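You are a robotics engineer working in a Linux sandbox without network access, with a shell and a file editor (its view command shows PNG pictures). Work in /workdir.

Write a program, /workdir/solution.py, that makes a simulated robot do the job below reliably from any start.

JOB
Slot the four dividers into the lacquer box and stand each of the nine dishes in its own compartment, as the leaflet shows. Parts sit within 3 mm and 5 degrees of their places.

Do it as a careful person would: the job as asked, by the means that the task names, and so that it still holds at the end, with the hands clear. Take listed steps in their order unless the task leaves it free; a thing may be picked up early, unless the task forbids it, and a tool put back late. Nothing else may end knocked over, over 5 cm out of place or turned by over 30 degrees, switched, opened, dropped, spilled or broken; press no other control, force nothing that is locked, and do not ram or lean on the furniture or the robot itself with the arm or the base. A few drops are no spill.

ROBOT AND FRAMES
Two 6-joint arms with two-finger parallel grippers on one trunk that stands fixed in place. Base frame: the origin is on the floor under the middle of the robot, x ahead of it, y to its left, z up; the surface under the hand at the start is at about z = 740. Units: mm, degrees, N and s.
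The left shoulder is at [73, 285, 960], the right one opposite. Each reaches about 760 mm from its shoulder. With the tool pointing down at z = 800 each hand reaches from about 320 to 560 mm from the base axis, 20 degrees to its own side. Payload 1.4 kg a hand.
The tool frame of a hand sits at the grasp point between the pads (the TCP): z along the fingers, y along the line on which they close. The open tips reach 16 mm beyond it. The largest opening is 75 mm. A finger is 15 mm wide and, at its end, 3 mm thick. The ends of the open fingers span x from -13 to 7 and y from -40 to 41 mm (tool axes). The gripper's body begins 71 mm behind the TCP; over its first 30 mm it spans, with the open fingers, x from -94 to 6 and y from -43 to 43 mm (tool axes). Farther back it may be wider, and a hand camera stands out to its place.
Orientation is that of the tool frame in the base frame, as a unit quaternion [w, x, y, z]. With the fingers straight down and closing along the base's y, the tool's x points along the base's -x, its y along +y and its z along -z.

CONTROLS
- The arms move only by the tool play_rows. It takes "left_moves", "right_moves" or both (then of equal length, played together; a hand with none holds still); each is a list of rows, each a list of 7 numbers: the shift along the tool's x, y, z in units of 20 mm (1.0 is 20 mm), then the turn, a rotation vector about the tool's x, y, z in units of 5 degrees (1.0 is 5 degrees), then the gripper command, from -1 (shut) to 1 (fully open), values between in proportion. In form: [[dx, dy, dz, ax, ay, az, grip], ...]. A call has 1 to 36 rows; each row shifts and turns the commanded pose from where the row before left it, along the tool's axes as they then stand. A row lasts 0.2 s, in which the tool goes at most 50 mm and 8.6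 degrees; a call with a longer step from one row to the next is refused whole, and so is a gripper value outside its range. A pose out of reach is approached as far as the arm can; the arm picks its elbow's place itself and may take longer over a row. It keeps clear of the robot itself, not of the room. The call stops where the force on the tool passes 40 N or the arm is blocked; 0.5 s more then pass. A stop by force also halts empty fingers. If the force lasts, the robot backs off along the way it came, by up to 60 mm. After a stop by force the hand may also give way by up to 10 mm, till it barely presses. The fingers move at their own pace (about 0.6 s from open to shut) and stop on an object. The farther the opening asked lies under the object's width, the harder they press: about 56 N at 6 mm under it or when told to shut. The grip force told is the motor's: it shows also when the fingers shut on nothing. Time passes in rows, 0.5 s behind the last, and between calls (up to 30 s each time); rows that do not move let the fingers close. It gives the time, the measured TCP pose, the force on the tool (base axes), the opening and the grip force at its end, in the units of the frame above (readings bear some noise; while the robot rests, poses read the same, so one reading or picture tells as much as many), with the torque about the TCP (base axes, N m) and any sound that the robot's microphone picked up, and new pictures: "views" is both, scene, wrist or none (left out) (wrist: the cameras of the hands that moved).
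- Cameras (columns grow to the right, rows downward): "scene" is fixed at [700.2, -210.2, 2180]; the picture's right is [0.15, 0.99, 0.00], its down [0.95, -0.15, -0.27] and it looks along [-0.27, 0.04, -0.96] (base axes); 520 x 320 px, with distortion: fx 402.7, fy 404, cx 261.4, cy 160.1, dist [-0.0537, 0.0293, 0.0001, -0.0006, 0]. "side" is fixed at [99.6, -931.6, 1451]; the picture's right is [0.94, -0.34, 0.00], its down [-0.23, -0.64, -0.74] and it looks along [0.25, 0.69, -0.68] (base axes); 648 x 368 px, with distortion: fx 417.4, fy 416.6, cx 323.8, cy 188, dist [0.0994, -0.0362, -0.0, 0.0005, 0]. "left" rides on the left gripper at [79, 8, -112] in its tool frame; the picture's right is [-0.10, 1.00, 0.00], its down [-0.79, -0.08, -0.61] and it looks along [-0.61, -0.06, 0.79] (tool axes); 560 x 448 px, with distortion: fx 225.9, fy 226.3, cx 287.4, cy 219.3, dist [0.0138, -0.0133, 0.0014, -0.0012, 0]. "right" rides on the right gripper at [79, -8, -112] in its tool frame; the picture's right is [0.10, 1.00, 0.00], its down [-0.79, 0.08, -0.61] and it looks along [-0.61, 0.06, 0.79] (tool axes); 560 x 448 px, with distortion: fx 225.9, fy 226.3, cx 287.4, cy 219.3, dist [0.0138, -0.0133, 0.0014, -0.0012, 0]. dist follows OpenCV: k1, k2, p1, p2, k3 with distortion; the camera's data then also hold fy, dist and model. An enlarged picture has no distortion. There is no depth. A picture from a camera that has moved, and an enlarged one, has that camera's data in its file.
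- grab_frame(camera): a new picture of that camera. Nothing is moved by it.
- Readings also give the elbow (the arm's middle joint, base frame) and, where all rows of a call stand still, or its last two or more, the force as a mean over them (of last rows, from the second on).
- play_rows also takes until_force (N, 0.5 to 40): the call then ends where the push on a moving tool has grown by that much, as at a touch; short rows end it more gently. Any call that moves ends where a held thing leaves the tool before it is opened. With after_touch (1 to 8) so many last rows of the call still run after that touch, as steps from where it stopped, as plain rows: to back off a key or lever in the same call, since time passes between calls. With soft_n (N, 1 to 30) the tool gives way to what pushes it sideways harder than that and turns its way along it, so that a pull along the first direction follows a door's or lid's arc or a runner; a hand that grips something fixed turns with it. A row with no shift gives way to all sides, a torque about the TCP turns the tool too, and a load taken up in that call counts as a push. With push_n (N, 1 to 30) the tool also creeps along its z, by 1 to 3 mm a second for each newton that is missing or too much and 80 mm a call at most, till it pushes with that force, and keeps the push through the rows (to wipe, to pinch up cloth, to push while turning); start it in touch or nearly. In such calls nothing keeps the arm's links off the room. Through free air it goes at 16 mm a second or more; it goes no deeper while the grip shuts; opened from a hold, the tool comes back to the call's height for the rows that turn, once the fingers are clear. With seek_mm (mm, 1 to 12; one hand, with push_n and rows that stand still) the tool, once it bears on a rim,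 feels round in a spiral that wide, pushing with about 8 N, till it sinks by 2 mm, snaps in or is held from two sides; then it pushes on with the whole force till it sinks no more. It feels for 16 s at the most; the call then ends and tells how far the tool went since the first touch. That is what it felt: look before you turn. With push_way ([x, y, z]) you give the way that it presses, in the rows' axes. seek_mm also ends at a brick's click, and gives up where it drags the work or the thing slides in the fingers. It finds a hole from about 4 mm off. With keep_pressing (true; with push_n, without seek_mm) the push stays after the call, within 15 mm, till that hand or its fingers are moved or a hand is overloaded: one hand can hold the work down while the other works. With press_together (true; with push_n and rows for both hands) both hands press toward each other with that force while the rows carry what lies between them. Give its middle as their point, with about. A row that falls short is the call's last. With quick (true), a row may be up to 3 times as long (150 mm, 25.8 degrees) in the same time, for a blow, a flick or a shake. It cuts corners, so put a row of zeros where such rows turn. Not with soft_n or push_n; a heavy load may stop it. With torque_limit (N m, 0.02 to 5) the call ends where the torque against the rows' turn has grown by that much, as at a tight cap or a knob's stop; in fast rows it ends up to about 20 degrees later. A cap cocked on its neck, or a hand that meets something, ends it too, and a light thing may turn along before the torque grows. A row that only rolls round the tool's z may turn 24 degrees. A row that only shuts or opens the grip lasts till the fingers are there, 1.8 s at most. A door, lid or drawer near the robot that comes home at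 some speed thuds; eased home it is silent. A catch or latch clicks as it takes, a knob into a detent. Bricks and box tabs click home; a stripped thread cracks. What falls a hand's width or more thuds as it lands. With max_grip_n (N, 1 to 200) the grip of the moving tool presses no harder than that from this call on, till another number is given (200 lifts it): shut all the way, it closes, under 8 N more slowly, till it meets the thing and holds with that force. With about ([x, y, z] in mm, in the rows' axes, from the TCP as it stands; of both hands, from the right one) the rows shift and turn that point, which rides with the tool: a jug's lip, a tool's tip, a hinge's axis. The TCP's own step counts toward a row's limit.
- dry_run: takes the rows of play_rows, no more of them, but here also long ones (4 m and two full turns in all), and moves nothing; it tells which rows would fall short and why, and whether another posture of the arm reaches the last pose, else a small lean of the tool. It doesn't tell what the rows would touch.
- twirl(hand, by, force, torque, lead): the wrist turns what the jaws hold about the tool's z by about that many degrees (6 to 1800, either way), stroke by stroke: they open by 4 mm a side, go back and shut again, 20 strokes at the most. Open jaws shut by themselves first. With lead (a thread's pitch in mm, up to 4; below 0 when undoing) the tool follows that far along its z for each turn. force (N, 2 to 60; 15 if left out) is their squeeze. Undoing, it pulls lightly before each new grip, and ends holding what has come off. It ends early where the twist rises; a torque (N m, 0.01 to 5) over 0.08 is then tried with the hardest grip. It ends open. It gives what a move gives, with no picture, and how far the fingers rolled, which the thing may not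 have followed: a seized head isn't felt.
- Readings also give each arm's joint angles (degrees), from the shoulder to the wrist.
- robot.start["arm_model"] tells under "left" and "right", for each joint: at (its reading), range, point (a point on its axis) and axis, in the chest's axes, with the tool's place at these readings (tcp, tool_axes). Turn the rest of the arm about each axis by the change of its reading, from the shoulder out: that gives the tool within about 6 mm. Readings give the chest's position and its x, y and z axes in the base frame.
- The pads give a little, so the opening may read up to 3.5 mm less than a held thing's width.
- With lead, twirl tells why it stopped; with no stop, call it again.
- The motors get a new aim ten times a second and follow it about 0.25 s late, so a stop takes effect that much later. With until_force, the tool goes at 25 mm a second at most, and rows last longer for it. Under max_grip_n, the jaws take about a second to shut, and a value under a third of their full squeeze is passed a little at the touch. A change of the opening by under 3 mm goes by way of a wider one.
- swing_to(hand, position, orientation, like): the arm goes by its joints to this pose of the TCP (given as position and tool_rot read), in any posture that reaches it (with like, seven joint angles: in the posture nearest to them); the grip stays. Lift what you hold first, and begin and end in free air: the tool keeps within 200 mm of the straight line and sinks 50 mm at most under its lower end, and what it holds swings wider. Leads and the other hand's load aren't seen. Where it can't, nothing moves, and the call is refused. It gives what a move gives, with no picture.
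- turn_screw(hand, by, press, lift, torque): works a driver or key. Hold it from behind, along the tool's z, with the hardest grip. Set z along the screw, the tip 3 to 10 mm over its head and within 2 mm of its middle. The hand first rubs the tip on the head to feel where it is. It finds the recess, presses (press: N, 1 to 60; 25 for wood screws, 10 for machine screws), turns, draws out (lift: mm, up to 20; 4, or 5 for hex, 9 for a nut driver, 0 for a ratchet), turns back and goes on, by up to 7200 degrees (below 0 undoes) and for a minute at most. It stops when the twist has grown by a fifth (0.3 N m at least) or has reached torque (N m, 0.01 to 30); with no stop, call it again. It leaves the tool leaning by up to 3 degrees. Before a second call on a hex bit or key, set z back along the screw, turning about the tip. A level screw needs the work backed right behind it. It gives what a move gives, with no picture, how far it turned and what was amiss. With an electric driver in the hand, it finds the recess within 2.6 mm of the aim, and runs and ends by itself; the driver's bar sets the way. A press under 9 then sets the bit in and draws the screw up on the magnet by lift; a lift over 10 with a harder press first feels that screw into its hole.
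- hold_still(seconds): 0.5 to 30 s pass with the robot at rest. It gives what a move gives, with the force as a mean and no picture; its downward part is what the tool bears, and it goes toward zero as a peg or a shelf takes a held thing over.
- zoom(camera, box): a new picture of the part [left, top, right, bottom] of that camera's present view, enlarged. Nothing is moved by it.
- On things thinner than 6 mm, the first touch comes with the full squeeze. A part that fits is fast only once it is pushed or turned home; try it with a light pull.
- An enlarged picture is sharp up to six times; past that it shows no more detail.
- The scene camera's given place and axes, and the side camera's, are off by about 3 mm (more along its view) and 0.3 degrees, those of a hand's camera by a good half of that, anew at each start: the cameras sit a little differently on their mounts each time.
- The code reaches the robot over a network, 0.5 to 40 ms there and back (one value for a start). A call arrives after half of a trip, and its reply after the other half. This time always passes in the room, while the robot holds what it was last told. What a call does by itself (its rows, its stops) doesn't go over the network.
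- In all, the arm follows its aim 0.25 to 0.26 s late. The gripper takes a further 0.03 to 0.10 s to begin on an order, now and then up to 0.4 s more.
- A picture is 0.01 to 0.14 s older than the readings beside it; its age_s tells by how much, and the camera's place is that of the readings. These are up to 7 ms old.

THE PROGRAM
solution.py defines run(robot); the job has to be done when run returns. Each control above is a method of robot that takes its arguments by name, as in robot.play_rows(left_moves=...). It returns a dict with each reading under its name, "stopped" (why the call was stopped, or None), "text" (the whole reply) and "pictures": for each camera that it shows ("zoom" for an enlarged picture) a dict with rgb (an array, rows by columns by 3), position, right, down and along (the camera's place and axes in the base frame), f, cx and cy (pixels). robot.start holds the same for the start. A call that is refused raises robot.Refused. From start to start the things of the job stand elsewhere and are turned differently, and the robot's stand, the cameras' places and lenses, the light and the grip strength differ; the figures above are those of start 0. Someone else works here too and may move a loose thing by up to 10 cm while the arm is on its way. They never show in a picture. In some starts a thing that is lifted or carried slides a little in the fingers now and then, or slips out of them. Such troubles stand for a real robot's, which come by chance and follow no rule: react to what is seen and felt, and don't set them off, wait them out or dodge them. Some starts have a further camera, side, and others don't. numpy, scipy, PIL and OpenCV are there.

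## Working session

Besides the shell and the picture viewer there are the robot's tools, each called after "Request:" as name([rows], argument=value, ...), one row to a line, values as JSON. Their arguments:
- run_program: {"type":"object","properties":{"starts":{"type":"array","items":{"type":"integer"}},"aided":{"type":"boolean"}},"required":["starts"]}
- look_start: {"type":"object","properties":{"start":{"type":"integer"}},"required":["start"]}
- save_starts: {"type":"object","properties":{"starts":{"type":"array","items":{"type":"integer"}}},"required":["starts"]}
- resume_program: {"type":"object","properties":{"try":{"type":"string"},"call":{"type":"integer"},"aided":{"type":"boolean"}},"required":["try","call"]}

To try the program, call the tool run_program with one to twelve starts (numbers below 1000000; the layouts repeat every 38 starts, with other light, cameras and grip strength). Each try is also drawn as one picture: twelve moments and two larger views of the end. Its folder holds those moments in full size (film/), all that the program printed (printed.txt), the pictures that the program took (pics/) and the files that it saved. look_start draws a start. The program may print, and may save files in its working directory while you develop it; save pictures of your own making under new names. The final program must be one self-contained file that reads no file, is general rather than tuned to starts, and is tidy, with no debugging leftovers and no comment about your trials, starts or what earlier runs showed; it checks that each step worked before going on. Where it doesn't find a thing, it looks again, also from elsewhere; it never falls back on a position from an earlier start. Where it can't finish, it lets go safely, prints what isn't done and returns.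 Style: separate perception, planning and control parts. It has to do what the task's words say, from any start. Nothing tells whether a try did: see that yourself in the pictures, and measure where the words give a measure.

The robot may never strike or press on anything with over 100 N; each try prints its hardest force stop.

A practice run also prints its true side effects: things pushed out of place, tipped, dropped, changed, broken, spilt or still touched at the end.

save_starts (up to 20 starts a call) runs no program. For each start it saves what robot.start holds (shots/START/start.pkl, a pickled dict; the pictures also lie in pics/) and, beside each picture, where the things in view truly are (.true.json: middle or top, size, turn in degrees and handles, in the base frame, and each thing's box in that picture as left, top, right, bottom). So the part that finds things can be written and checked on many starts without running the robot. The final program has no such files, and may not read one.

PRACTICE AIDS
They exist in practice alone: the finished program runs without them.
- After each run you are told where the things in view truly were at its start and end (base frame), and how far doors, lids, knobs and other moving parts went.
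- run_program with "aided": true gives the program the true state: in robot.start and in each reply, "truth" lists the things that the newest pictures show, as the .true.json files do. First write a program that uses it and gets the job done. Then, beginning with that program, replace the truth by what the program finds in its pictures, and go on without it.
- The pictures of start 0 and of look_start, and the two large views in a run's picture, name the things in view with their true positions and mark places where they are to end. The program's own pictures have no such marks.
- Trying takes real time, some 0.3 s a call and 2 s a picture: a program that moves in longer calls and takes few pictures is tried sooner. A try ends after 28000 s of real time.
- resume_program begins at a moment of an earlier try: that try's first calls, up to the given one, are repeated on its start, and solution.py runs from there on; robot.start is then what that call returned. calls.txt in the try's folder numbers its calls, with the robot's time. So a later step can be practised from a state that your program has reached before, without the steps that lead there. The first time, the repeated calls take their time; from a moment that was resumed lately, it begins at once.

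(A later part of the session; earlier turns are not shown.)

```bash
cd /workdir; cat src/p3_survey.py src/p4_plan.py
```

```text
# ======================================================================================================
# Perception: the table as the fixed camera shows it
# ======================================================================================================

TABLE_COLOUR = np.array([165.0, 133.0, 92.0])

# How each dish looks from above: red, green, blue and their spread in rings from its middle out to its rim.
DISH_RINGS = (0, 7, 13, 18, 22, 25.5)
DISH_LOOKS = {
    "black bean": ((42, 39, 37, 27), (43, 40, 38, 25), (41, 38, 35, 24), (53, 49, 45, 39), (173, 166, 157, 62)),
    "egg roll": ((217, 186, 66, 19), (214, 185, 65, 21), (206, 171, 72, 39), (97, 71, 38, 68), (69, 66, 81, 38)),
    "kelp roll": ((91, 81, 53, 81), (73, 71, 48, 66), (56, 53, 37, 33), (57, 47, 25, 35), (161, 136, 75, 51)),
    "fish cake": ((207, 156, 164, 66), (200, 135, 153, 57), (154, 100, 110, 76), (76, 57, 52, 62), (81, 68, 56, 38)),
    "prawn": ((96, 84, 49, 37), (188, 109, 75, 63), (161, 101, 69, 67), (68, 76, 49, 36), (86, 120, 104, 34)),
    "chestnut": ((176, 134, 24, 49), (205, 166, 42, 56), (170, 130, 32, 54), (113, 79, 29, 36), (114, 79, 82, 32)),
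    "lotus root": ((219, 211, 197, 49), (183, 172, 154, 75), (208, 199, 182, 63), (137, 132, 113, 98), (90, 96, 61, 32)),
    "salmon roe": ((176, 63, 29, 26), (171, 62, 27, 23), (165, 60, 28, 24), (120, 51, 32, 39), (140, 120, 109, 44)),
    "carrot": ((142, 129, 46, 46), (180, 108, 41, 55), (153, 85, 36, 74), (101, 54, 32, 49), (164, 119, 115, 49)),
}


def white_balance(view):
    """The gains that give the table top its usual colour."""
    chart = Chart(view, TABLE_Z, 10.0, (330, -550), (900, 650))
    wood = ((chart.red > 70) & (np.abs(chart.green - 0.8 * chart.red) < 0.12 * chart.red)
            & (np.abs(chart.blue - 0.55 * chart.red) < 0.17 * chart.red))
    return TABLE_COLOUR / np.median(chart.rgb[wood], 0) if wood.sum() > 300 else np.ones(3)


def stitched(whole, tiles, scale):
    """One sharp view from enlarged parts of a picture, each brought to the exposure of the whole."""
    def lens(view):
        return np.array([[view.focal[0], 0, view.centre[0]], [0, view.focal[1], view.centre[1]], [0, 0, 1]]
                        ) @ view.pose[:3, :3].T

    size = tuple(int(length) for length in whole.size * scale)
    total, weights = np.zeros(size[::-1] + (3,), np.float32), np.full(size[::-1] + (1,), 1e-6, np.float32)
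    for tile in tiles:
        pixels = np.stack(np.meshgrid(*map(np.arange, tile.size)), -1)
        rays = np.dstack([pixels, np.ones(pixels.shape[:2])]) @ inv(lens(tile)).T
        wanted = whole.colours(whole.project(whole.pose[:3, 3] + 1000 * rays))
        gain = (cv2.blur(wanted, (81, 81)) + 2) / (cv2.blur(tile.rgb, (81, 81)) + 2)
        weight = np.minimum(pixels, tile.size - 1 - pixels).min(-1, keepdims=True).astype(np.float32)
        warp = np.diag([scale, scale, 1.0]) @ lens(whole) @ inv(lens(tile))
        total += cv2.warpPerspective(tile.rgb * gain * weight, warp, size)
        weights += cv2.warpPerspective(weight, warp, size)[..., None]
    right, down, along, position = whole.pose[:3].T
    (focal_x, focal_y), (centre_x, centre_y) = whole.focal * scale, whole.centre * scale
    return View(dict(rgb=total / weights * white_balance(whole), position=position, right=right, down=down, along=along,
                     f=focal_x, fy=focal_y, cx=centre_x, cy=centre_y))


class Chart:
    """A view redrawn on a level plane. Rows run along x and columns along y."""

    def __init__(self, view, height, step, low=WORK_AREA[0], high=WORK_AREA[1]):
        self.step = step
        self.places = np.dstack(np.meshgrid(np.arange(low[0], high[0], step), np.arange(low[1], high[1], step),
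                                            [height], indexing="ij"))
        pixels = view.project(self.places)
        self.rgb = view.colours(pixels) * view.shows(pixels)[..., None]
        self.red, self.green, self.blue = np.moveaxis(self.rgb, -1, 0)

    def offsets(self, reach, yaw=0.0):
        """The coordinates of a kernel's cells, in axes turned by yaw."""
        span = np.arange(-int(reach / self.step), int(reach / self.step) + 1) * self.step
        return np.moveaxis(np.dstack(np.meshgrid(span, span, indexing="ij")) @ turn(Z * yaw)[:2, :2], -1, 0)

    @staticmethod
    def mean_under(image, cells):
        return cv2.filter2D(image.astype(np.float32), -1, (cells / cells.sum()).astype(np.float32),
                            borderType=cv2.BORDER_CONSTANT)

    def rectangles(self, mask, half, border, yaws):
        """For each cell, how well a rectangle there is filled by the mask with a free border, and its best yaw."""
        scores = []
        for yaw in yaws:
            along, across = self.offsets(np.hypot(*half) + 1.5 * border, yaw)
            beyond = np.maximum(np.abs(along) - half[0], np.abs(across) - half[1])
            scores.append(self.mean_under(mask, beyond <= 0) - self.mean_under(mask, (beyond > 0) & (beyond <= border)))
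        return np.max(scores, 0), np.asarray(yaws)[np.argmax(scores, 0)]

    def peaks(self, score, least, spacing):
        """The cells that are the best of their neighbourhood, the best first."""
        window = np.ones((2 * int(spacing / self.step) + 1,) * 2, np.uint8)
        cells = np.argwhere((score >= least) & (score == cv2.dilate(score, window)))
        return sorted(map(tuple, cells), key=lambda cell: -score[cell])


def best_fit(view, outline, guesses, doubt):
    return max((fit_shape(view, outline, guess, doubt) for guess in guesses),
               key=lambda fit: fit.share, default=Fit(np.eye(4), 0.0, 0))


def find_box(view, filled):
    """The box's pose, or None. filled lists the dividers that are in it."""
    chart = Chart(view, TABLE_Z + BOX_TOP, 4.0)
    lacquer = np.clip((chart.red - chart.green - 2 * np.abs(chart.green - chart.blue) - 25) / 40, 0, 1)
    score, yaw = chart.rectangles(lacquer, (BOX_INNER, BOX_INNER), 16, range(-45, 45, 3))
    guesses = [level_pose(chart.places[cell] - Z * BOX_TOP, yaw[cell]) for cell in chart.peaks(score, 0.15, 40)[:3]]
    fit = best_fit(view, lambda eye: box_outline(eye, filled), guesses, (5, 5, 0.01, 0.01, 0.01, 2))
    return fit.pose if fit.holds(0.5) else None


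def find_leaflet(view):
    """The pose of the middle of the leaflet's lower edge, or None."""
    chart = Chart(view, TABLE_Z, 4.0, low=(330, -550), high=(1000, 600))
    paper = ((chart.blue > 0.74 * chart.red) & (chart.blue < 1.1 * chart.red) & (chart.blue > 115)).astype(np.uint8)
    patches, _ = cv2.findContours(paper, cv2.RETR_EXTERNAL, cv2.CHAIN_APPROX_SIMPLE)
    if not patches:
        return None
    sheet = cv2.fillConvexPoly(0 * paper, cv2.convexHull(max(patches, key=cv2.contourArea)), 1)
    guesses = []
    for yaw in range(-20, 21, 5):
        back, along = chart.offsets(LEAFLET_HALF + 50, yaw)
        inside = (back > 0) & (back < 25) & (np.abs(along) < LEAFLET_HALF)
        around = (np.abs(back) < 25) & (np.abs(along) < LEAFLET_HALF + 35) & ~inside
        score = chart.mean_under(sheet, inside) - chart.mean_under(sheet, around)
        guesses += [level_pose(chart.places[cell], yaw) for cell in chart.peaks(score, 0.4, 40)[:1]]
    fit = best_fit(view, leaflet_outline, guesses, (6, 10, 0.01, 0.01, 0.01, 2))
    return fit.pose if fit.holds(0.4) else None


def find_racked_bars(view):
    """The dividers that stand on the blue tray, as (kind, pose)."""
    chart = Chart(view, TRAY_Z + BAR_TOP / 2, 2.5)
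    tray = ((chart.blue > 1.15 * chart.red) & (chart.blue > 62)).astype(np.uint8)
    gaps = cv2.morphologyEx(tray, cv2.MORPH_BLACKHAT, np.ones((13, 13), np.uint8))
    score, yaw = chart.rectangles(gaps, (BAR_HALF, 6), 12, range(-40, 41, 2))
    bars = []
    for cell in chart.peaks(score, 0.15, 25)[:8]:
        guess = level_pose(chart.places[cell] - Z * BAR_TOP / 2, yaw[cell])
        fits = {kind: fit_shape(view, partial(bar_outline, kind=kind, ground="tray"), guess, (4, 3, 0.01, 0.01, 0.01, 1))
                for kind in ("plain", "black")}
        kind = "plain" if looks_plain(view, fits["plain"].pose) else "black"
        if fits[kind].holds(0.55) and all(np.linalg.norm((fits[kind].pose - other)[:3, 3]) > 20 for _, other in bars):
            bars.append((kind, fits[kind].pose))
    return bars


def looks_plain(view, bar):
    top = apply(bar, np.linspace((-100, 0, BAR_TOP), (100, 0, BAR_TOP), 40))
    red, green, blue = np.median(view.colours(view.project(top)[None])[0], 0)
    return green > 1.1 * blue + 8


def ring_looks(chart):
    """For each cell, the mean colour and its spread in each ring round it."""
    radius = np.hypot(*chart.offsets(DISH_RINGS[-1]))
    layers = np.dstack([chart.rgb, (chart.rgb ** 2).sum(-1)])
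    rings = np.stack([chart.mean_under(layers, (radius >= inner) & (radius < outer))
                      for inner, outer in zip(DISH_RINGS, DISH_RINGS[1:])], 2)
    rings[..., 3] = np.sqrt(np.maximum(rings[..., 3] - (rings[..., :3] ** 2).sum(-1), 0))
    return rings


def dish_likeness(chart):
    """For each dish and cell, how alike the rings round the cell are to that dish, whatever the light."""
    def pattern(rings):
        level = rings[..., :3].mean((-1, -2), keepdims=True) * np.float32([1, 1, 1, 0])
        flat = (rings - level).reshape(rings.shape[:-2] + (-1,))
        return flat / np.hypot(np.linalg.norm(flat, axis=-1, keepdims=True), 20)

    seen, flaw = pattern(ring_looks(chart)), 0.6 * np.maximum(0.55 - roundness(chart), 0)
    return {name: seen @ pattern(np.float32(look)) - flaw for name, look in DISH_LOOKS.items()}


def roundness(chart):
    """For each cell, how well the edges at a lip's distance run round it, from -1 to 1."""
    along_x, along_y = np.gradient(chart.rgb, axis=(0, 1))
    strength = (along_x ** 2 + along_y ** 2).sum(-1) + 20
    doubled = [(along_x ** 2 - along_y ** 2).sum(-1) / strength, 2 * (along_x * along_y).sum(-1) / strength]
    x, y = chart.offsets(DISH_RADIUS + 2)
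    lip, bearing = np.abs(np.hypot(x, y) - DISH_RADIUS + DISH_LIP) < 2.5, np.arctan2(y, x)
    return sum(cv2.filter2D(part, -1, lip * wave(2 * bearing) / lip.sum()) for part, wave in zip(doubled, (np.cos, np.sin)))


def find_dishes(view):
    """The pose of each dish that can be seen standing."""
    chart = Chart(view, TRAY_Z - 2 + DISH_RIM, 1.6)
    sightings = [(score[cell], name, chart.places[cell] - Z * DISH_RIM)
                 for name, score in dish_likeness(chart).items() for cell in chart.peaks(score, 0.8, 20)[:4]]
    dishes = {}
    for _, name, place in sorted(sightings, key=lambda sighting: -sighting[0]):
        if name not in dishes and all(np.linalg.norm(place - other[:3, 3]) > 45 for other in dishes.values()):
            fit = fit_shape(view, dish_outline, pose(place), (1.5, 1.5, 0.01, 0.01, 0.01, 0.01))
            if fit.holds(0.5):
                dishes[name] = fit.pose
    return dishes


# ======================================================================================================
# Planning: what goes where, how to hold it, and by which way
# ======================================================================================================

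# The leaflet's steps, in the box's frame: plain dividers across, black ones over them, then the dishes row by row.
SLOTS = ([("plain", level_pose((x, 0, BOX_FLOOR), 90)) for x in (SLOT_AT, -SLOT_AT)]
         + [("black", level_pose((0, y, BOX_FLOOR), 0)) for y in (-SLOT_AT, SLOT_AT)])
ROWS = (("black bean", "egg roll", "kelp roll"), ("fish cake", "prawn", "chestnut"),
        ("lotus root", "salmon roe", "carrot"))
CELLS = {name: pose((2 * SLOT_AT * (1 - row), 2 * SLOT_AT * (1 - column), BOX_FLOOR))
         for row, names in enumerate(ROWS) for column, name in enumerate(names)}

PARKED = {"left": np.array([95.0, -10, 115, 75, 0, 0]), "right": np.array([-100.0, -10, 115, 75, 0, 0])}
# Views of the box for calibration: ahead of its middle, aside, above the table, turned, and least lean.
CALIBRATION_VIEWS = ((-20, 0, 165, 0, 5), (0, 20, 140, 50, 5), (0, -20, 130, -50, 5), (-10, 0, 90, 0, -5),
                     (50, 0, 90, 0, 30), (-30, 50, 85, 30, 0), (-30, -50, 85, -30, 0), (-70, 0, 90, 0, 15))
HALF_TURN = level_pose((0, 0, 0), 180)
BAR_OPENING, DISH_OPENING = 26.0, 63.0
BAR_SLOPE = 3.0                 # a divider goes in with the end under the camera lower by this angle


@dataclass
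class Layout:
    """Where the things are believed to be."""
    box: np.ndarray = None
    leaflet: np.ndarray = None
    racked: list = field(default_factory=list)      # loose dividers, as (kind, pose)
    filled: list = field(default_factory=list)      # dividers that are in, as (kind, pose in the box's frame)
    dishes: dict = field(default_factory=dict)

    def solids(self, without=()):
        base, wall = np.eye(4), ((BOX_LINER, -BOX_OUTER, 0), (BOX_OUTER, BOX_OUTER, BOX_TOP))
        bar = ((-BAR_HALF, -BAR_SIDE, 0), (BAR_HALF, BAR_SIDE, BAR_TOP))
        solids = [Solid(base, (-2000, -2000, 0), (2000, 2000, TRAY_Z)), Solid(base, *ARM_PLATE)]
        solids += [Solid(self.box @ level_pose((0, 0, 0), 90 * quarter), *wall) for quarter in range(4)]
        solids += [Solid(self.box @ frame, *bar) for _, frame in self.filled]
        for _, frame in self.racked:
            solids += [Solid(frame, *bar), Solid(frame, *BAR_CLIP), Solid(frame @ HALF_TURN, *BAR_CLIP)]
        solids += [Solid(frame, (0, 0, 0), (0, 0, DISH_TOP), DISH_RADIUS)
                   for name, frame in self.dishes.items() if name not in without]
        if self.leaflet is not None:
            sheet = self.leaflet @ pose(rotation=turn(Y * LEAFLET_LEAN))
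            solids.append(Solid(sheet, (-3, -LEAFLET_HALF - 3, 0), (15, LEAFLET_HALF + 3, LEAFLET_LENGTH + 10)))
        return solids


@dataclass
class Solid:
    """A cuboid between two corners, widened sideways by a radius."""
    frame: np.ndarray
    low: tuple
    high: tuple
    radius: float = 0.0

    def distance(self, points):
        local = (points - self.frame[:3, 3]) @ self.frame[:3, :3]
        x, y, up = np.moveaxis(np.maximum(self.low - local, local - self.high), -1, 0)
        out = np.hypot(np.maximum(x, 0), np.maximum(y, 0)) + np.minimum(np.maximum(x, y), 0) - self.radius
        return np.hypot(np.maximum(out, 0), np.maximum(up, 0)) + np.minimum(np.maximum(out, up), 0)


@dataclass
class Grasp:
    tool: np.ndarray        # the tool's pose in the part's frame
    cost: float
    firm: bool = True       # good enough to put a dish into its compartment


@dataclass
class Station:
    """How a hand stands at one end of a move."""
    spin: np.ndarray        # the turn about the part's upright axis, as a pose
    way: np.ndarray         # the shift by which it comes and leaves


@dataclass
class Move:
    side: str
    grasp: Grasp
    pick: Station
    put: Station
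    target: np.ndarray
    cost: float


def hand_pose(point, yaw=0.0, lean=0.0, bank=0.0, pad=(0, 0, 0)):
    """The tool's pose that brings the place pad on the fingers to point. A positive lean lowers the camera."""
    rotation = turn(Z * yaw) @ turn(X * bank) @ turn(-Y * lean) @ TOOL_DOWN
    return pose(point - rotation @ np.asarray(pad, float), rotation)


def hand_balls(side, opening):
    """The hand as balls (x, y, z, radius) in the tool's frame, a small margin included."""
    balls = [(82, 8 if side == "left" else -8, -116, 20), (55, 0, -117, 12), (28, 0, -117, 12),
             (-44, -20, -72, 36), (-44, 20, -72, 36), (-44, 0, -120, 38), (-44, 0, -166, 42)]
    balls += [(x, y, z, 5) for x in (-94, -44, 6) for y in (-43, 0, 43) for z in (-62, -100)]
    for z in (16, 8, 0, -10, -20, -32, -45, -57):
        back, thickness = (np.interp(-z, -FINGER[:, 0], FINGER[:, k]) for k in (1, 2))
        balls += [(x, sign * (opening / 2 + y), z, 1.5 - z / 25) for sign in (-1, 1)
                  for x, y in ((back, 0), (back, thickness), ((back + FINGER_FRONT) / 2, thickness),
                               (FINGER_FRONT, thickness), (FINGER_FRONT, 0))]
    return np.array(balls, float)


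BAR_BALLS = np.array([(x, 0, 3, 5) for x in np.linspace(-BAR_HALF, BAR_HALF, 25)])
DISH_BALLS = np.column_stack([circle(10) * 20 + 6 * Z, np.full(10, 6.0)])


def clearance(tools, balls, solids):
    """The least gap between the balls and the solids, for each tool pose."""
    centres = np.einsum("nij,bj->nbi", tools[:, :3, :3], balls[:, :3]) + tools[:, None, :3, 3]
    gaps = np.full(len(tools), 50.0)
    for solid in solids:
        near = solid.distance(tools[:, :3, 3]) < 230
        gaps[near] = np.minimum(gaps[near], (solid.distance(centres[near]) - balls[:, 3]).min(1))
    return gaps


def strain(joints):
    """How awkward postures are; infinite for those that the arm cannot hold steadily."""
    _, _, elbow, pitch, sideways, roll = np.moveaxis(np.abs(joints), -1, 0)
    excess = np.stack([(58 - elbow) / 14, (elbow - 135) / 15, (pitch - 78) / 6, sideways / 35, (roll - 90) / 20])
    possible = (joints > JOINT_MIN + [3, 3, 12, 2, 3, 3]).all(-1) & (joints < JOINT_MAX - 2).all(-1)
    return np.where(possible, (np.maximum(excess, 0) ** 2).sum(0), np.inf)


def stations(model, place, grasps, yaws, ways, balls, solids):
    """For each grasp, the cost of holding a part at this place, and the best way to stand there."""
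    spins = pose(rotation=turn(np.outer(yaws, Z)))
    tools = place @ spins @ np.array([grasp.tool for grasp in grasps])[:, None]

    def add_cost(cost, shift, weight):
        open_ = np.isfinite(cost)
        if open_.any():
            cost[open_] += weight * strain(model.joints(pose(shift) @ tools[open_]))
            open_ = np.isfinite(cost)
            gaps = clearance(pose(shift) @ tools[open_], balls, solids)
            cost[open_] += np.where(gaps < 0, np.inf, 2 * weight * np.exp(-np.abs(gaps) / 4))
        return cost

    there = add_cost(np.zeros(tools.shape[:2]), np.zeros(3), 1.0)
    costs, chosen = np.full(len(grasps), np.inf), [None] * len(grasps)
    for rank, way in enumerate(ways):
        total = np.where(np.isinf(costs)[:, None], there + 3 * rank, np.inf)
        total = add_cost(add_cost(total, way, 0.2), way / 2, 0.1)
        for index in np.flatnonzero(np.isfinite(total).any(1)):
            costs[index], chosen[index] = total[index].min(), Station(spins[total[index].argmin()], way)
    return costs, chosen


def calibration_poses(model, layout):
    toward = layout.box[:3, 3] - ARM_ROOT[model.side]
    bearing = np.degrees(np.arctan2(toward[1], toward[0]))
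    for ahead, aside, height, yaw, least_lean in CALIBRATION_VIEWS:
        point = apply(level_pose(layout.box[:3, 3], bearing), (ahead, aside, height))
        tools = np.array([hand_pose(point, bearing + yaw, lean) for lean in range(least_lean, 50, 5)])
        easy = (strain(model.joints(tools)) < 2) & (
            clearance(tools, hand_balls(model.side, FULL_OPENING), layout.solids()) > 18)
        if easy.any():
            yield tools[easy.argmax()]


def entry_pose(depth, gap, slope=BAR_SLOPE):
    """A divider on its way in, in its slot's frame: its low corner is depth under the rim and gap from the wall."""
    return pose((gap - BOX_INNER, 0, BOX_TOP - BOX_FLOOR - depth), turn(-Y * slope)) @ pose(X * BAR_HALF)


def between_pads(bar):
    """A divider's pose in the tool's frame once the pads have closed on it and set it straight."""
    along = unit(bar[:3, 0] * [1, 0, 1])
    return pose(bar[:3, 3] * [1, 0, 1], np.column_stack([along, Y, np.cross(along, Y)]))


# A divider is held near one end, so that the camera looks straight down on that end and its slot.
BAR_GRASPS = [Grasp(hand_pose((-offset, 0, height), lean=lean, pad=8 * Z),
                    ((lean + 5) / 22) ** 2 + ((offset - 55) / 25) ** 2 + (height - 17) / 4)
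              for lean in range(-15, 46, 5) for offset in (55, 62, 69, 78, 90, 106) for height in (17, 22)]

# A dish is held across its middle. Fingertips alone draw a far one nearer, and a banked hand reaches under the plate.
DISH_GRASPS = ([Grasp(hand_pose(26 * Z, lean=lean, pad=8 * Z), (lean / 28) ** 2) for lean in range(-25, 56, 5)]
               + [Grasp(hand_pose((-short, 0, height), lean=lean, pad=(-6, 0, 16)), 7 + (short + 5) ** 2 / 12, False)
                  for lean, height in ((48, 30), (52, 30), (55, 30), (57, 31), (59, 33)) for short in range(-5, 14, 3)]
               + [Grasp(hand_pose(height * Z, lean=lean, bank=bank, pad=8 * Z), (bank / 8) ** 2 + height / 8, False)
                  for lean in (-30, -20, -10) for bank in (-24, -12, 0, 12, 24) for height in (26, 35)])
DISH_WAYS = (50 * Z, 50 * Z - 12 * X, 36 * Z + 36 * X)


def plan_bar(models, layout, bar, slot):
    """The best way to bring a standing divider into its slot, or None."""
    solids, moves = layout.solids(), []
    for side, model in models.items():
        stand = partial(stations, model, grasps=BAR_GRASPS, yaws=(0, 180), solids=solids)
        pick_costs, picks = stand(bar, ways=[45 * Z, 45 * Z - 12 * X], balls=hand_balls(side, BAR_OPENING))
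        put_costs, puts = stand(layout.box @ slot, ways=[42 * Z], balls=hand_balls(side, 14))
        moves += [Move(side, grasp, pick, put, slot, grasp.cost + 0.5 * pick_cost + put_cost)
                  for grasp, pick, put, pick_cost, put_cost in zip(BAR_GRASPS, picks, puts, pick_costs, put_costs)
                  if pick and put]
    return min(moves, key=lambda move: move.cost, default=None)


def plan_dish(models, layout, name, goals, rests, without=()):
    """The cheapest chain of moves that brings a dish to one of the goals by way of resting places, or None."""
    solids, places = layout.solids((name, *without)), [layout.dishes[name], *goals, *rests]
    holding = np.array([grasp.cost for grasp in DISH_GRASPS])
    loose = np.array([not grasp.firm for grasp in DISH_GRASPS])
    points = np.array([place[:3, 3] for place in places])
    lengths = np.linalg.norm(points[:, None] - points, axis=-1)[..., None]
    in_box = np.abs(apply(inv(layout.box), points)[:, :2]).max(1) < BOX_OUTER
    effort = 5 + holding + lengths * np.where(loose, 0.04, 0.002) + np.where(in_box[:, None] & loose, np.inf, 0)
    sides, steps, stands = list(models), [], []
    for side in sides:
        found = [stations(models[side], pose(point), DISH_GRASPS, range(-150, 151, 10), DISH_WAYS,
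                          hand_balls(side, DISH_OPENING), solids) for point in points]
        costs = np.array([cost for cost, _ in found])
        steps.append(0.6 * costs[:, None] + costs + effort)
        stands.append([chosen for _, chosen in found])
    steps = np.stack(steps, 2)
    totals, before = dijkstra(steps.min((2, 3)), indices=0, return_predecessors=True)
    end, chain = 1 + np.argmin(totals[1:1 + len(goals)]), []
    while before[end] >= 0:
        start = before[end]
        hand, index = np.unravel_index(steps[start, end].argmin(), steps.shape[2:])
        chain.insert(0, Move(sides[hand], DISH_GRASPS[index], stands[hand][start][index], stands[hand][end][index],
                             places[end], totals[end] - totals[start]))
        end = start
    return chain or None


def glide(model, start, end, arch=0.0, held=None, pace=1.0):
    """Postures from one to another, one a row. The tool's height changes evenly, and a held part keeps its tilt."""
    first, last = model.tool(start), model.tool(end)
    rows = max(np.abs(end - start).max() / 4, np.linalg.norm((last - first)[:3, 3]) / 25, arch / 8) / pace
    shares = np.sin(np.linspace(0, np.pi / 2, int(rows + np.sqrt(rows)) + 3)[1:]) ** 2
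    path = start + np.outer(shares, end - start)
    if rows * pace < 3:
        return path
    for joints, share in zip(path[:-1], shares):
        tool, righting = model.tool(joints), np.zeros(3)
        rise = first[2, 3] + share * (last - first)[2, 3] + arch * np.sin(np.pi * share) ** 0.6 - tool[2, 3]
        if held is not None:
            upright = unit(((first + share * (last - first)) @ held)[:3, 2])
            righting = np.degrees(np.cross((tool @ held)[:3, 2], upright))
        free = [1, 3, 4, 5]
        joints[free] += np.linalg.solve(joint_jacobian(model.tool, joints)[2:, free], [rise, *righting])
    return np.clip(path, JOINT_MIN + 1, JOINT_MAX - 1)


def route(model, start, end, balls, solids, held=None):
    """The plainest path between two postures that keeps clear, or None."""
    def gaps(path):
        return clearance(np.array([model.tool(joints) for joints in path]), balls, solids)

    needed = min(3.0, gaps([start, end]).min() - 1)
    for arch in (0, 15, 35, 70):
        path = glide(model, start, end, arch, held)
        if gaps(path).min() >= needed:
            return path
    for share, (shoulder, elbow) in itertools.product((0.5, 0.0, 1.0), ((15, 100), (10, 85), (25, 75))):
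        via = start + share * (end - start)
        via[1:4] = shoulder, elbow, min(via[1:4].sum() - shoulder - elbow, 86)
        path = np.concatenate([glide(model, start, via, 0, held), glide(model, via, end, 0, held)])
        if gaps(path).min() >= needed:
            return path
    return None
```

```bash
cd /workdir; cat src/p5_arm.py src/p6_job.py
```

```text
# ======================================================================================================
# Control: one arm
# ======================================================================================================

class Trouble(Exception):
    """A step did not work out."""


class ArmModel:
    """Where the tool truly is at given joint readings: joint offsets, and small shifts of root and tool."""

    DOUBT = np.array([2.0] * 6 + [10.0] * 3 + [1.5] * 3 + [0.3] * 3)
    NOISE = np.array([1.0] * 3 + [0.25] * 3)

    def __init__(self, side):
        self.side = side
        self.forget()

    def forget(self):
        self.errors, self.sightings = np.zeros(len(self.DOUBT)), []

    def tool(self, joints, errors=None):
        errors = self.errors if errors is None else errors
        return pose(errors[6:9]) @ forward(self.side, joints + errors[:6]) @ nudge(errors[9:])

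    def joints(self, tool):
        return inverse(self.side, pose(-self.errors[6:9]) @ tool @ inv(nudge(self.errors[9:]))) - self.errors[:6]

    def learn(self, joints, tool):
        def misfit(errors):
            return np.concatenate([twist(self.tool(at, errors), seen) / self.NOISE for at, seen in self.sightings]
                                  + [errors / self.DOUBT])

        self.sightings.append((joints, tool))
        self.errors = least_squares(misfit, self.errors, loss="soft_l1", f_scale=2.0, max_nfev=8).x


class Arm:
    """Moves one arm by its joints, leaning on each by its friction, and takes its hand's pictures."""

    FRICTION = np.array([0.36, 0.82, 0.52, 0.43, 0.5, 0.46])     # how far a moving joint trails its command
    SCATTER = np.array([0.05, 0.13, 0.28, 0.12, 0.09, 0.09])     # how far it may still land from its aim

    def __init__(self, robot, side):
        self.robot, self.side, self.model = robot, side, ArmModel(side)
        self.opening, self.mount = FULL_OPENING, None
        self.friction, self.droop, self.leaning = self.FRICTION, np.zeros(6), np.zeros(6)
        self._read(robot.start)
        self.aim, self.command = self.joints, forward(side, self.joints)

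    def _read(self, reply):
        """Keep a reply's readings. The joints are sharpened with the pose that is read beside them."""
        sign = -1 if self.side == "left" else 1
        told = np.delete(reply[f"{self.side}_joint angles"], 2)
        joints = (told - [0, 0, 0, 0, 90, 0]) * [sign, 1, 1, 1, -sign, -sign]
        rotation = Rotation.from_quat(np.roll(reply[f"{self.side}_tool_rot"], -1)).as_matrix()
        weights = 0.04 / np.array([0.2] * 3 + [0.08] * 3)
        jacobian = joint_jacobian(lambda at: forward(self.side, at), joints) * weights[:, None]
        misfit = twist(forward(self.side, joints), pose(reply[f"{self.side}_position"], rotation)) * weights
        self.joints = joints + np.linalg.solve(jacobian.T @ jacobian + np.eye(6), jacobian.T @ misfit)
        self.width, self.force = reply[f"{self.side}_gripper_width"], np.array(reply[f"{self.side}_wrist_force"])

    @property
    def tool(self):
        return self.model.tool(self.joints)

    def swing(self, joints):
        """Go through free air to a posture. This also fixes the commanded pose, from which all rows count."""
        goal = forward(self.side, joints)
        self._read(self.robot.swing_to(hand=self.side, position=goal[:3, 3].tolist(),
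                                       orientation=np.roll(Rotation.from_matrix(goal[:3, :3]).as_quat(), 1).tolist()))
        self.aim, self.command, self.leaning = np.array(joints, float), goal, np.zeros(6)

    def _rows_to(self, joints):
        goal = forward(self.side, np.clip(joints, JOINT_MIN + [1, 1, 4, 0.3, 1, 0.3], JOINT_MAX - 0.3))
        step = inv(self.command) @ goal
        count = int(max(np.linalg.norm(step[:3, 3]) / 48, np.linalg.norm(turn_of(step)) / 8.2)) + 1
        spin, grip = turn_of(step) / count, float(np.clip(2 * self.opening / FULL_OPENING - 1, -1, 1))
        self.command = goal
        return [(turn(-spin * k) @ step[:3, 3] / count / 20).tolist() + (spin / 5).tolist() + [grip]
                for k in range(count)]

    def _play(self, rows, **options):
        for first in range(0, len(rows), 36):
            reply = self.robot.play_rows(**{f"{self.side}_moves": rows[first:first + 36]}, **options)
            self._read(reply)
            short = [text for name, text in reply.items() if name.startswith(f"{self.side} hand out of reach")]
            if reply["stopped"] or short:
                self.aim, self.command, self.leaning = self.joints, forward(self.side, self.joints), np.zeros(6)
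                raise Trouble(f"the {self.side} arm was stopped: {reply['stopped'] or short[0]}")

    def follow(self, path, touching=False):
        """Pass through postures, one a row, then wait and take the lean off the joints so that they stay.

        In free air, what each joint falls short of its aim corrects its droop and its friction.
        """
        rows, self.aim = [], self.joints
        for joints in path:
            self.leaning = np.clip(self.leaning + (joints - self.aim) / 0.03, -1, 1)
            self.aim = joints
            rows += self._rows_to(joints + self.droop + self.leaning * self.friction)
        last_way, self.leaning = self.leaning, np.zeros(6)
        for share in (1, 1, 0):
            rows += self._rows_to(self.aim + self.droop + share * last_way * self.friction)
        self._play(rows)
        if not touching:
            short = np.clip(self.aim - self.joints, -0.7, 0.7) * np.abs(last_way)
            self.droop = np.clip(self.droop + 0.4 * short, -1.5, 1.5)
            self.friction = np.clip(self.friction + 0.15 * short * last_way, 0.6 * self.FRICTION, 1.6 * self.FRICTION)

    def miss(self, goal, focus):
        """How far a frame that rides on the tool is from where the goal would put it, in that frame's axes."""
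        return twist(np.eye(4), inv(goal @ focus) @ self.tool @ focus)

    def step(self, goal, focus=np.eye(4), slack=(1, 1, 1, 0.5, 0.5, 0.5), touching=False, pace=0.5):
        """One short move. Rough joints stay still where the smoother ones can make up for them."""
        ideal = self.model.joints(goal)
        if not np.all((ideal > JOINT_MIN + [0, 0, 7, 0, 0, 0]) & (ideal < JOINT_MAX + 1)):
            raise Trouble(f"the {self.side} arm cannot reach there")
        undo = inv(goal @ focus)
        jacobian = joint_jacobian(lambda at: undo @ self.model.tool(at) @ focus, ideal) / np.array(slack)[:, None]
        choices = []
        for moving in map(np.array, list(itertools.product((False, True), repeat=6))[1:]):
            off = np.where(moving, 0, self.joints - ideal)
            off[moving] = np.linalg.lstsq(jacobian[:, moving], -jacobian @ off, rcond=None)[0]
            choices.append((((jacobian @ off) ** 2).sum() + ((jacobian * self.SCATTER * moving) ** 2).sum(), off))
        joints = ideal + min(choices, key=lambda choice: choice[0])[1]
        self.follow(glide(self.model, self.joints, joints, pace=pace), touching)

    def settle(self, goal, focus, slack, tries=5):
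        """Step toward the goal until the readings put the focus within its slack."""
        for _ in range(tries):
            if np.all(np.abs(self.miss(goal, focus)) <= slack):
                break
            self.step(goal, focus, slack)

    def align(self, sight, focus, slack, looks=5):
        """Settle on the goal that sight() gives from a new picture, until a picture shows the focus there."""
        for _ in range(looks):
            goal = sight()
            if np.all(np.abs(self.miss(goal, focus)) <= slack):
                break
            self.settle(goal, focus, 0.75 * np.array(slack))
        return goal

    def grip(self, opening, force=200.0):
        self.opening = opening
        self._play([row for _ in range(3) for row in self._rows_to(self.joints + self.droop)], max_grip_n=force)

    def look(self):
        """A picture from the hand's camera, placed by the arm's model, with the gripper blanked out."""
        view = View(self.robot.grab_frame(camera=self.side)["pictures"][self.side])
        if self.mount is None:
            fit = fit_shape(view, partial(finger_outline, opening=self.opening), self.tool, (2, 2, 2, 0.2, 0.2, 0.2), view.pose)
            if not fit.holds(0.7):
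                raise Trouble(f"the {self.side} hand's camera does not show the fingers")
            self.mount = inv(fit.pose) @ view.pose
        view.pose = self.tool @ self.mount
        view.hidden = view.covered(gripper_solids(self.tool, self.width))
        return view
# ======================================================================================================
# Control: the job
# ======================================================================================================

BAR_GRIP, DISH_GRIP = 40.0, 30.0
LOW_CORNER = pose(-X * BAR_HALF)


class Job:
    def __init__(self, robot):
        self.robot, self.layout = robot, Layout()
        self.arms = {side: Arm(robot, side) for side in ("right", "left")}
        self.models = {side: arm.model for side, arm in self.arms.items()}
        self.arm = self.arms["right"]       # the one at work; the other is parked
        self.held, self.load = None, None   # the pose of the held part in the tool's frame, and its balls

    # ---- Getting about

    def travel(self, joints):
        arm, balls = self.arm, hand_balls(self.arm.side, max(self.arm.width, self.arm.opening))
        if self.held is not None:
            balls = np.concatenate([balls, np.column_stack([apply(self.held, self.load[:, :3]), self.load[:, 3]])])
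        path = route(arm.model, arm.joints, joints, balls, self.layout.solids(), self.held
                     ) if np.isfinite(joints).all() else None
        if path is None:
            raise Trouble(f"the {arm.side} arm has no clear way")
        arm.follow(path)

    def travel_to(self, tool):
        self.travel(self.arm.model.joints(tool))

    def park(self):
        if np.abs(self.arm.joints - PARKED[self.arm.side]).max() > 5:
            self.travel(PARKED[self.arm.side])

    def use(self, side):
        if self.arm.side != side:
            self.park()
            self.arm = self.arms[side]
        return self.arm

    def fold_arms(self):
        for side, arm in self.arms.items():
            arm.swing(arm.joints - [0, 2, 0, 0, 0, 0])
            folded = np.concatenate([arm.joints[:1], PARKED[side][1:]])
            arm.follow(np.concatenate([glide(arm.model, arm.joints, folded), glide(arm.model, folded, PARKED[side])]))

    # ---- Looking

    def table_view(self):
        whole = View(self.robot.grab_frame(camera="scene")["pictures"]["scene"])
        size = whole.size * 0.35
        corners = [(whole.size - size) * (column, row) for row in (0, 0.5, 1) for column in (0, 0.5, 1)]
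        return stitched(whole, [self.enlarged(corner, corner + size) for corner in corners], 3)

    def enlarged(self, low, high):
        return View(self.robot.zoom(camera="scene", box=[int(edge) for edge in (*low, *high)])["pictures"]["zoom"])

    def survey(self):
        self.park()
        view, layout = self.table_view(), self.layout
        layout.box, layout.leaflet = find_box(view, layout.filled), find_leaflet(view)
        layout.racked, layout.dishes = find_racked_bars(view), find_dishes(view)
        if layout.box is None:
            raise Trouble("the box is not to be seen")

    def sight_box(self, view, guess, doubt, share=0.6):
        """The box as the hand's camera places it."""
        solids = [apply(frame, DISH_HULL) for frame in self.layout.dishes.values()]
        if self.held is not None:
            solids.append(apply(self.arm.tool @ self.held, BAR_HULL if self.load is BAR_BALLS else DISH_HULL))
        outline, hidden = partial(box_outline, filled=self.layout.filled), view.covered(solids)
        doubt = np.repeat([doubt, doubt / 3], 3)
        fits = []
        for scatter in np.random.default_rng(0).normal(size=(6, 6)) * np.linspace(0, 1, 6)[:, None] ** 0.3:
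            pivot = self.arm.tool @ nudge(scatter * doubt)
            fits.append(fit_shape(view, outline, pivot @ inv(self.arm.tool) @ guess, doubt, pivot, hidden))
            fit = max(fits, key=lambda fit: fit.share)
            if fit.holds(0.85) or fit.holds(share) and sum(other.share > fit.share - 0.02 for other in fits) > 1:
                break
        if not fit.holds(share, 40):
            raise Trouble("the hand's camera does not show the box where it was")
        return fit.pose

    def calibrate(self, side):
        """Learn the arm's errors from views of the box. They count only if the box has stayed in its place."""
        arm = self.use(side)
        for _ in range(4):
            box, misses = self.layout.box, 0
            arm.model.forget()
            for tool in calibration_poses(arm.model, self.layout):
                self.travel_to(tool)
                try:
                    seen = self.sight_box(arm.look(), box, 4 if arm.model.sightings else 9, 0.68)
                    arm.model.learn(arm.joints, box @ inv(seen) @ arm.tool)
                except Trouble:
                    misses += 1
                    if misses > 2:
                        break
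            self.survey()
            if len(arm.model.sightings) >= 4 and np.all(np.abs(twist(box, self.layout.box)) < (2, 2, 2, 1, 1, 0.6)):
                return
        raise Trouble(f"the {side} hand's camera does not show the box")

    # ---- Dividers

    def sight_bar(self, view, kind, ground, guess, doubt):
        pivot = pose(self.arm.tool[:3, 3], guess[:3, :3])
        fit = fit_shape(view, partial(bar_outline, kind=kind, ground=ground), guess, doubt, pivot)
        if not (fit.holds(0.5) and bar_ends_there(view, fit.pose, kind, ground)):
            raise Trouble(f"the hand's camera does not show the {kind} divider where it was")
        return fit.pose

    def fetch_bar(self, kind, bar, move, ground):
        arm, bar, hold = self.arm, bar @ move.pick.spin, move.grasp.tool
        focus = pose(rotation=hold[:3, :3].T)
        arm.opening = BAR_OPENING
        self.travel_to(pose(move.pick.way) @ bar @ hold)
        bar = self.sight_bar(arm.look(), kind, ground, bar, (5, 5, 1.5, 0.2, 0.2, 1))
        arm.settle(pose(move.pick.way / 2) @ bar @ hold, focus, (3, 3, 3, 1, 1, 1))

        def sight():
            nonlocal bar
            bar = self.sight_bar(arm.look(), kind, ground, bar, (2, 2, 0.7, 0.1, 0.1, 0.4))
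            return bar @ hold

        arm.settle(bar @ hold, focus, (2, 1, 1.5, 0.6, 0.6, 0.5))
        arm.align(sight, focus, (2, 1, 1.5, 0.6, 0.6, 0.5))
        held = inv(arm.tool) @ bar
        arm.grip(0, BAR_GRIP)
        if not 1 < arm.width < 7:
            raise Trouble(f"the fingers missed the {kind} divider")
        self.held, self.load = between_pads(held), BAR_BALLS
        arm.step(raised(arm.tool, 14), self.held, (1, 1, 2, 1, 0.5, 0.5), touching=True, pace=0.25)
        arm.step(pose(move.pick.way) @ bar @ hold)

    def insert_bar(self, kind, slot):
        """Dip the end under the camera into its slot, draw it to the wall, then let the far end down."""
        arm, box = self.arm, self.layout.box

        def at(depth, gap, slope=BAR_SLOPE):
            return box @ slot @ entry_pose(depth, gap, slope) @ inv(self.held)

        def sight(depth, gap):
            nonlocal box
            box = self.sight_box(arm.look(), box, 1.5)
            return at(depth, gap)

        self.travel_to(at(-22, 16, 0))
        view = arm.look()
        self.held = inv(arm.tool) @ self.sight_bar(view, kind, "box", arm.tool @ self.held, (3, 0.5, 0.3, 0.1, 0.1, 0.2))
        box, focus = self.sight_box(view, box, 4), self.held @ LOW_CORNER
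        arm.settle(at(-6, 1.8), focus, (1.5, 1.5, 2, 0.6, 0.4, 0.4))
        arm.align(partial(sight, -3, 1.8), focus, (0.6, 0.6, 1.5, 0.7, 0.4, 0.25))
        arm.step(at(5.5, 1.8), focus, (0.5, 0.5, 1.5, 1, 0.6, 0.3), touching=True, pace=0.15)
        sight(5.5, -1)
        arm.step(at(5.5, -1), focus, (0.5, 0.5, 2, 1, 0.6, 0.15), touching=True, pace=0.15)
        sight(5.5, -1)
        arm.step(at(19, -1), focus, (0.5, 0.5, 2, 1, 0.8, 0.15), touching=True, pace=0.12)
        sight(19, -1)
        arm.step(at(25, 0.7, 0), self.held, (1, 1, 1, 1, 0.5, 0.5), touching=True, pace=0.2)
        sight(19, -1)
        arm.grip(14)
        self.held = None
        self.layout.filled.append((kind, slot))
        arm.step(raised(arm.tool, 42))

    def set_bar(self, kind, slot):
        layout = self.layout
        moves = [(plan_bar(self.models, layout, bar, slot), index)
                 for index, (other, bar) in enumerate(layout.racked) if other == kind]
        move, index = min((pair for pair in moves if pair[0]), key=lambda pair: pair[0].cost, default=(None, None))
        if move is None:
            raise Trouble(f"no {kind} divider is within reach")
        self.use(move.side)
        self.fetch_bar(kind, layout.racked[index][1], move, "tray")
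        del layout.racked[index]
        self.insert_bar(kind, slot @ move.put.spin)

    # ---- Dishes

    def sight_dish(self, view, name, guess, doubt):
        others = [apply(frame, DISH_HULL) for other, frame in self.layout.dishes.items() if other != name
                  and np.linalg.norm((frame - view.pose)[:3, 3]) < np.linalg.norm((guess - view.pose)[:3, 3])]
        fit = fit_shape(view, dish_outline, guess, doubt, guess @ pose(Z * DISH_RIM), view.covered(others, 1))
        if not fit.holds(0.55):
            raise Trouble(f"the hand's camera does not show the {name} dish where it was")
        return fit.pose

    def fetch_dish(self, name, move):
        arm, hold, way = self.use(move.side), move.grasp.tool, pose(move.pick.way)
        dish = pose(self.layout.dishes[name][:3, 3]) @ move.pick.spin
        focus = pose(8 * Z, hold[:3, :3].T)

        def sight(doubt=2.0):
            nonlocal dish
            dish = self.sight_dish(arm.look(), name, dish, (doubt, doubt, 2, 2, 2, 0.01))
            return pose(apply(dish, 26 * Z) - 26 * Z) @ move.pick.spin @ hold

        arm.opening = DISH_OPENING
        self.travel_to(way @ dish @ hold)
        goal = sight(5.0)
        arm.settle(pose(0.6 * move.pick.way) @ goal, focus, (3, 2, 3, 2, 2, 2))
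        arm.settle(goal, focus, (2.5, 1.5, 2, 1, 1.5, 2))
        goal = arm.align(sight, focus, (2.5, 1.5, 2, 1, 1.5, 2), 3)
        held = inv(arm.tool) @ dish
        arm.grip(0, DISH_GRIP)
        if not 40 < arm.width < 58:
            raise Trouble(f"the fingers missed the {name} dish")
        self.held, self.load = held, DISH_BALLS
        del self.layout.dishes[name]
        arm.step(way @ goal)

    def deliver_dish(self, name, move):
        arm, box, way = self.arm, self.layout.box, pose(move.put.way)
        target = inv(box) @ pose(move.target[:3, 3]) @ move.put.spin
        in_box = np.abs(target[:2, 3]).max() < BOX_OUTER

        def at(height):
            rotation = (box @ target @ move.grasp.tool)[:3, :3]
            dip = 20 * np.sin(np.radians(tilt_of(rotation @ self.held[:3, :3])))
            return pose(apply(box @ target, Z * (height + dip)) - rotation @ self.held[:3, 3], rotation)

        def sight(height, doubt=1.5):
            nonlocal box
            view = arm.look()
            self.held = inv(arm.tool) @ self.sight_dish(view, name, arm.tool @ self.held, (2, 1, 2, 2, 2, 0.01))
            box = self.sight_box(view, box, doubt) if in_box else box
            return at(height)

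        self.travel_to(way @ box @ target @ move.grasp.tool)
        sight(0, 4)
        arm.settle(pose(0.7 * move.put.way) @ at(0), self.held, (3, 3, 3, 1.5, 1.5, 3))
        arm.settle(at(4), self.held, (1.5, 1.5, 2, 1.2, 1.2, 3))
        if in_box:
            arm.align(partial(sight, 1.5), self.held, (0.8, 0.8, 1.3, 1.5, 1.5, 3))
        arm.step(at(0), self.held, (0.6, 0.6, 0.6, 1.5, 1.5, 3), touching=True)
        arm.grip(DISH_OPENING - 2)
        self.held, self.layout.dishes[name] = None, move.target
        arm.step(way @ arm.tool)

    def set_dish(self, name):
        layout = self.layout
        chain = plan_dish(self.models, layout, name, [layout.box @ CELLS[name]], [])
        if chain is None:
            raise Trouble(f"the {name} dish is out of reach")
        self.fetch_dish(name, chain[0])
        self.deliver_dish(name, chain[0])

    def work(self):
        self.fold_arms()
        self.survey()
        for side in self.arms:
            self.calibrate(side)
        for kind, slot in SLOTS:
            self.set_bar(kind, slot)
        for name in CELLS:
            self.set_dish(name)
        self.park()


def run(robot):
    Job(robot).work()
```

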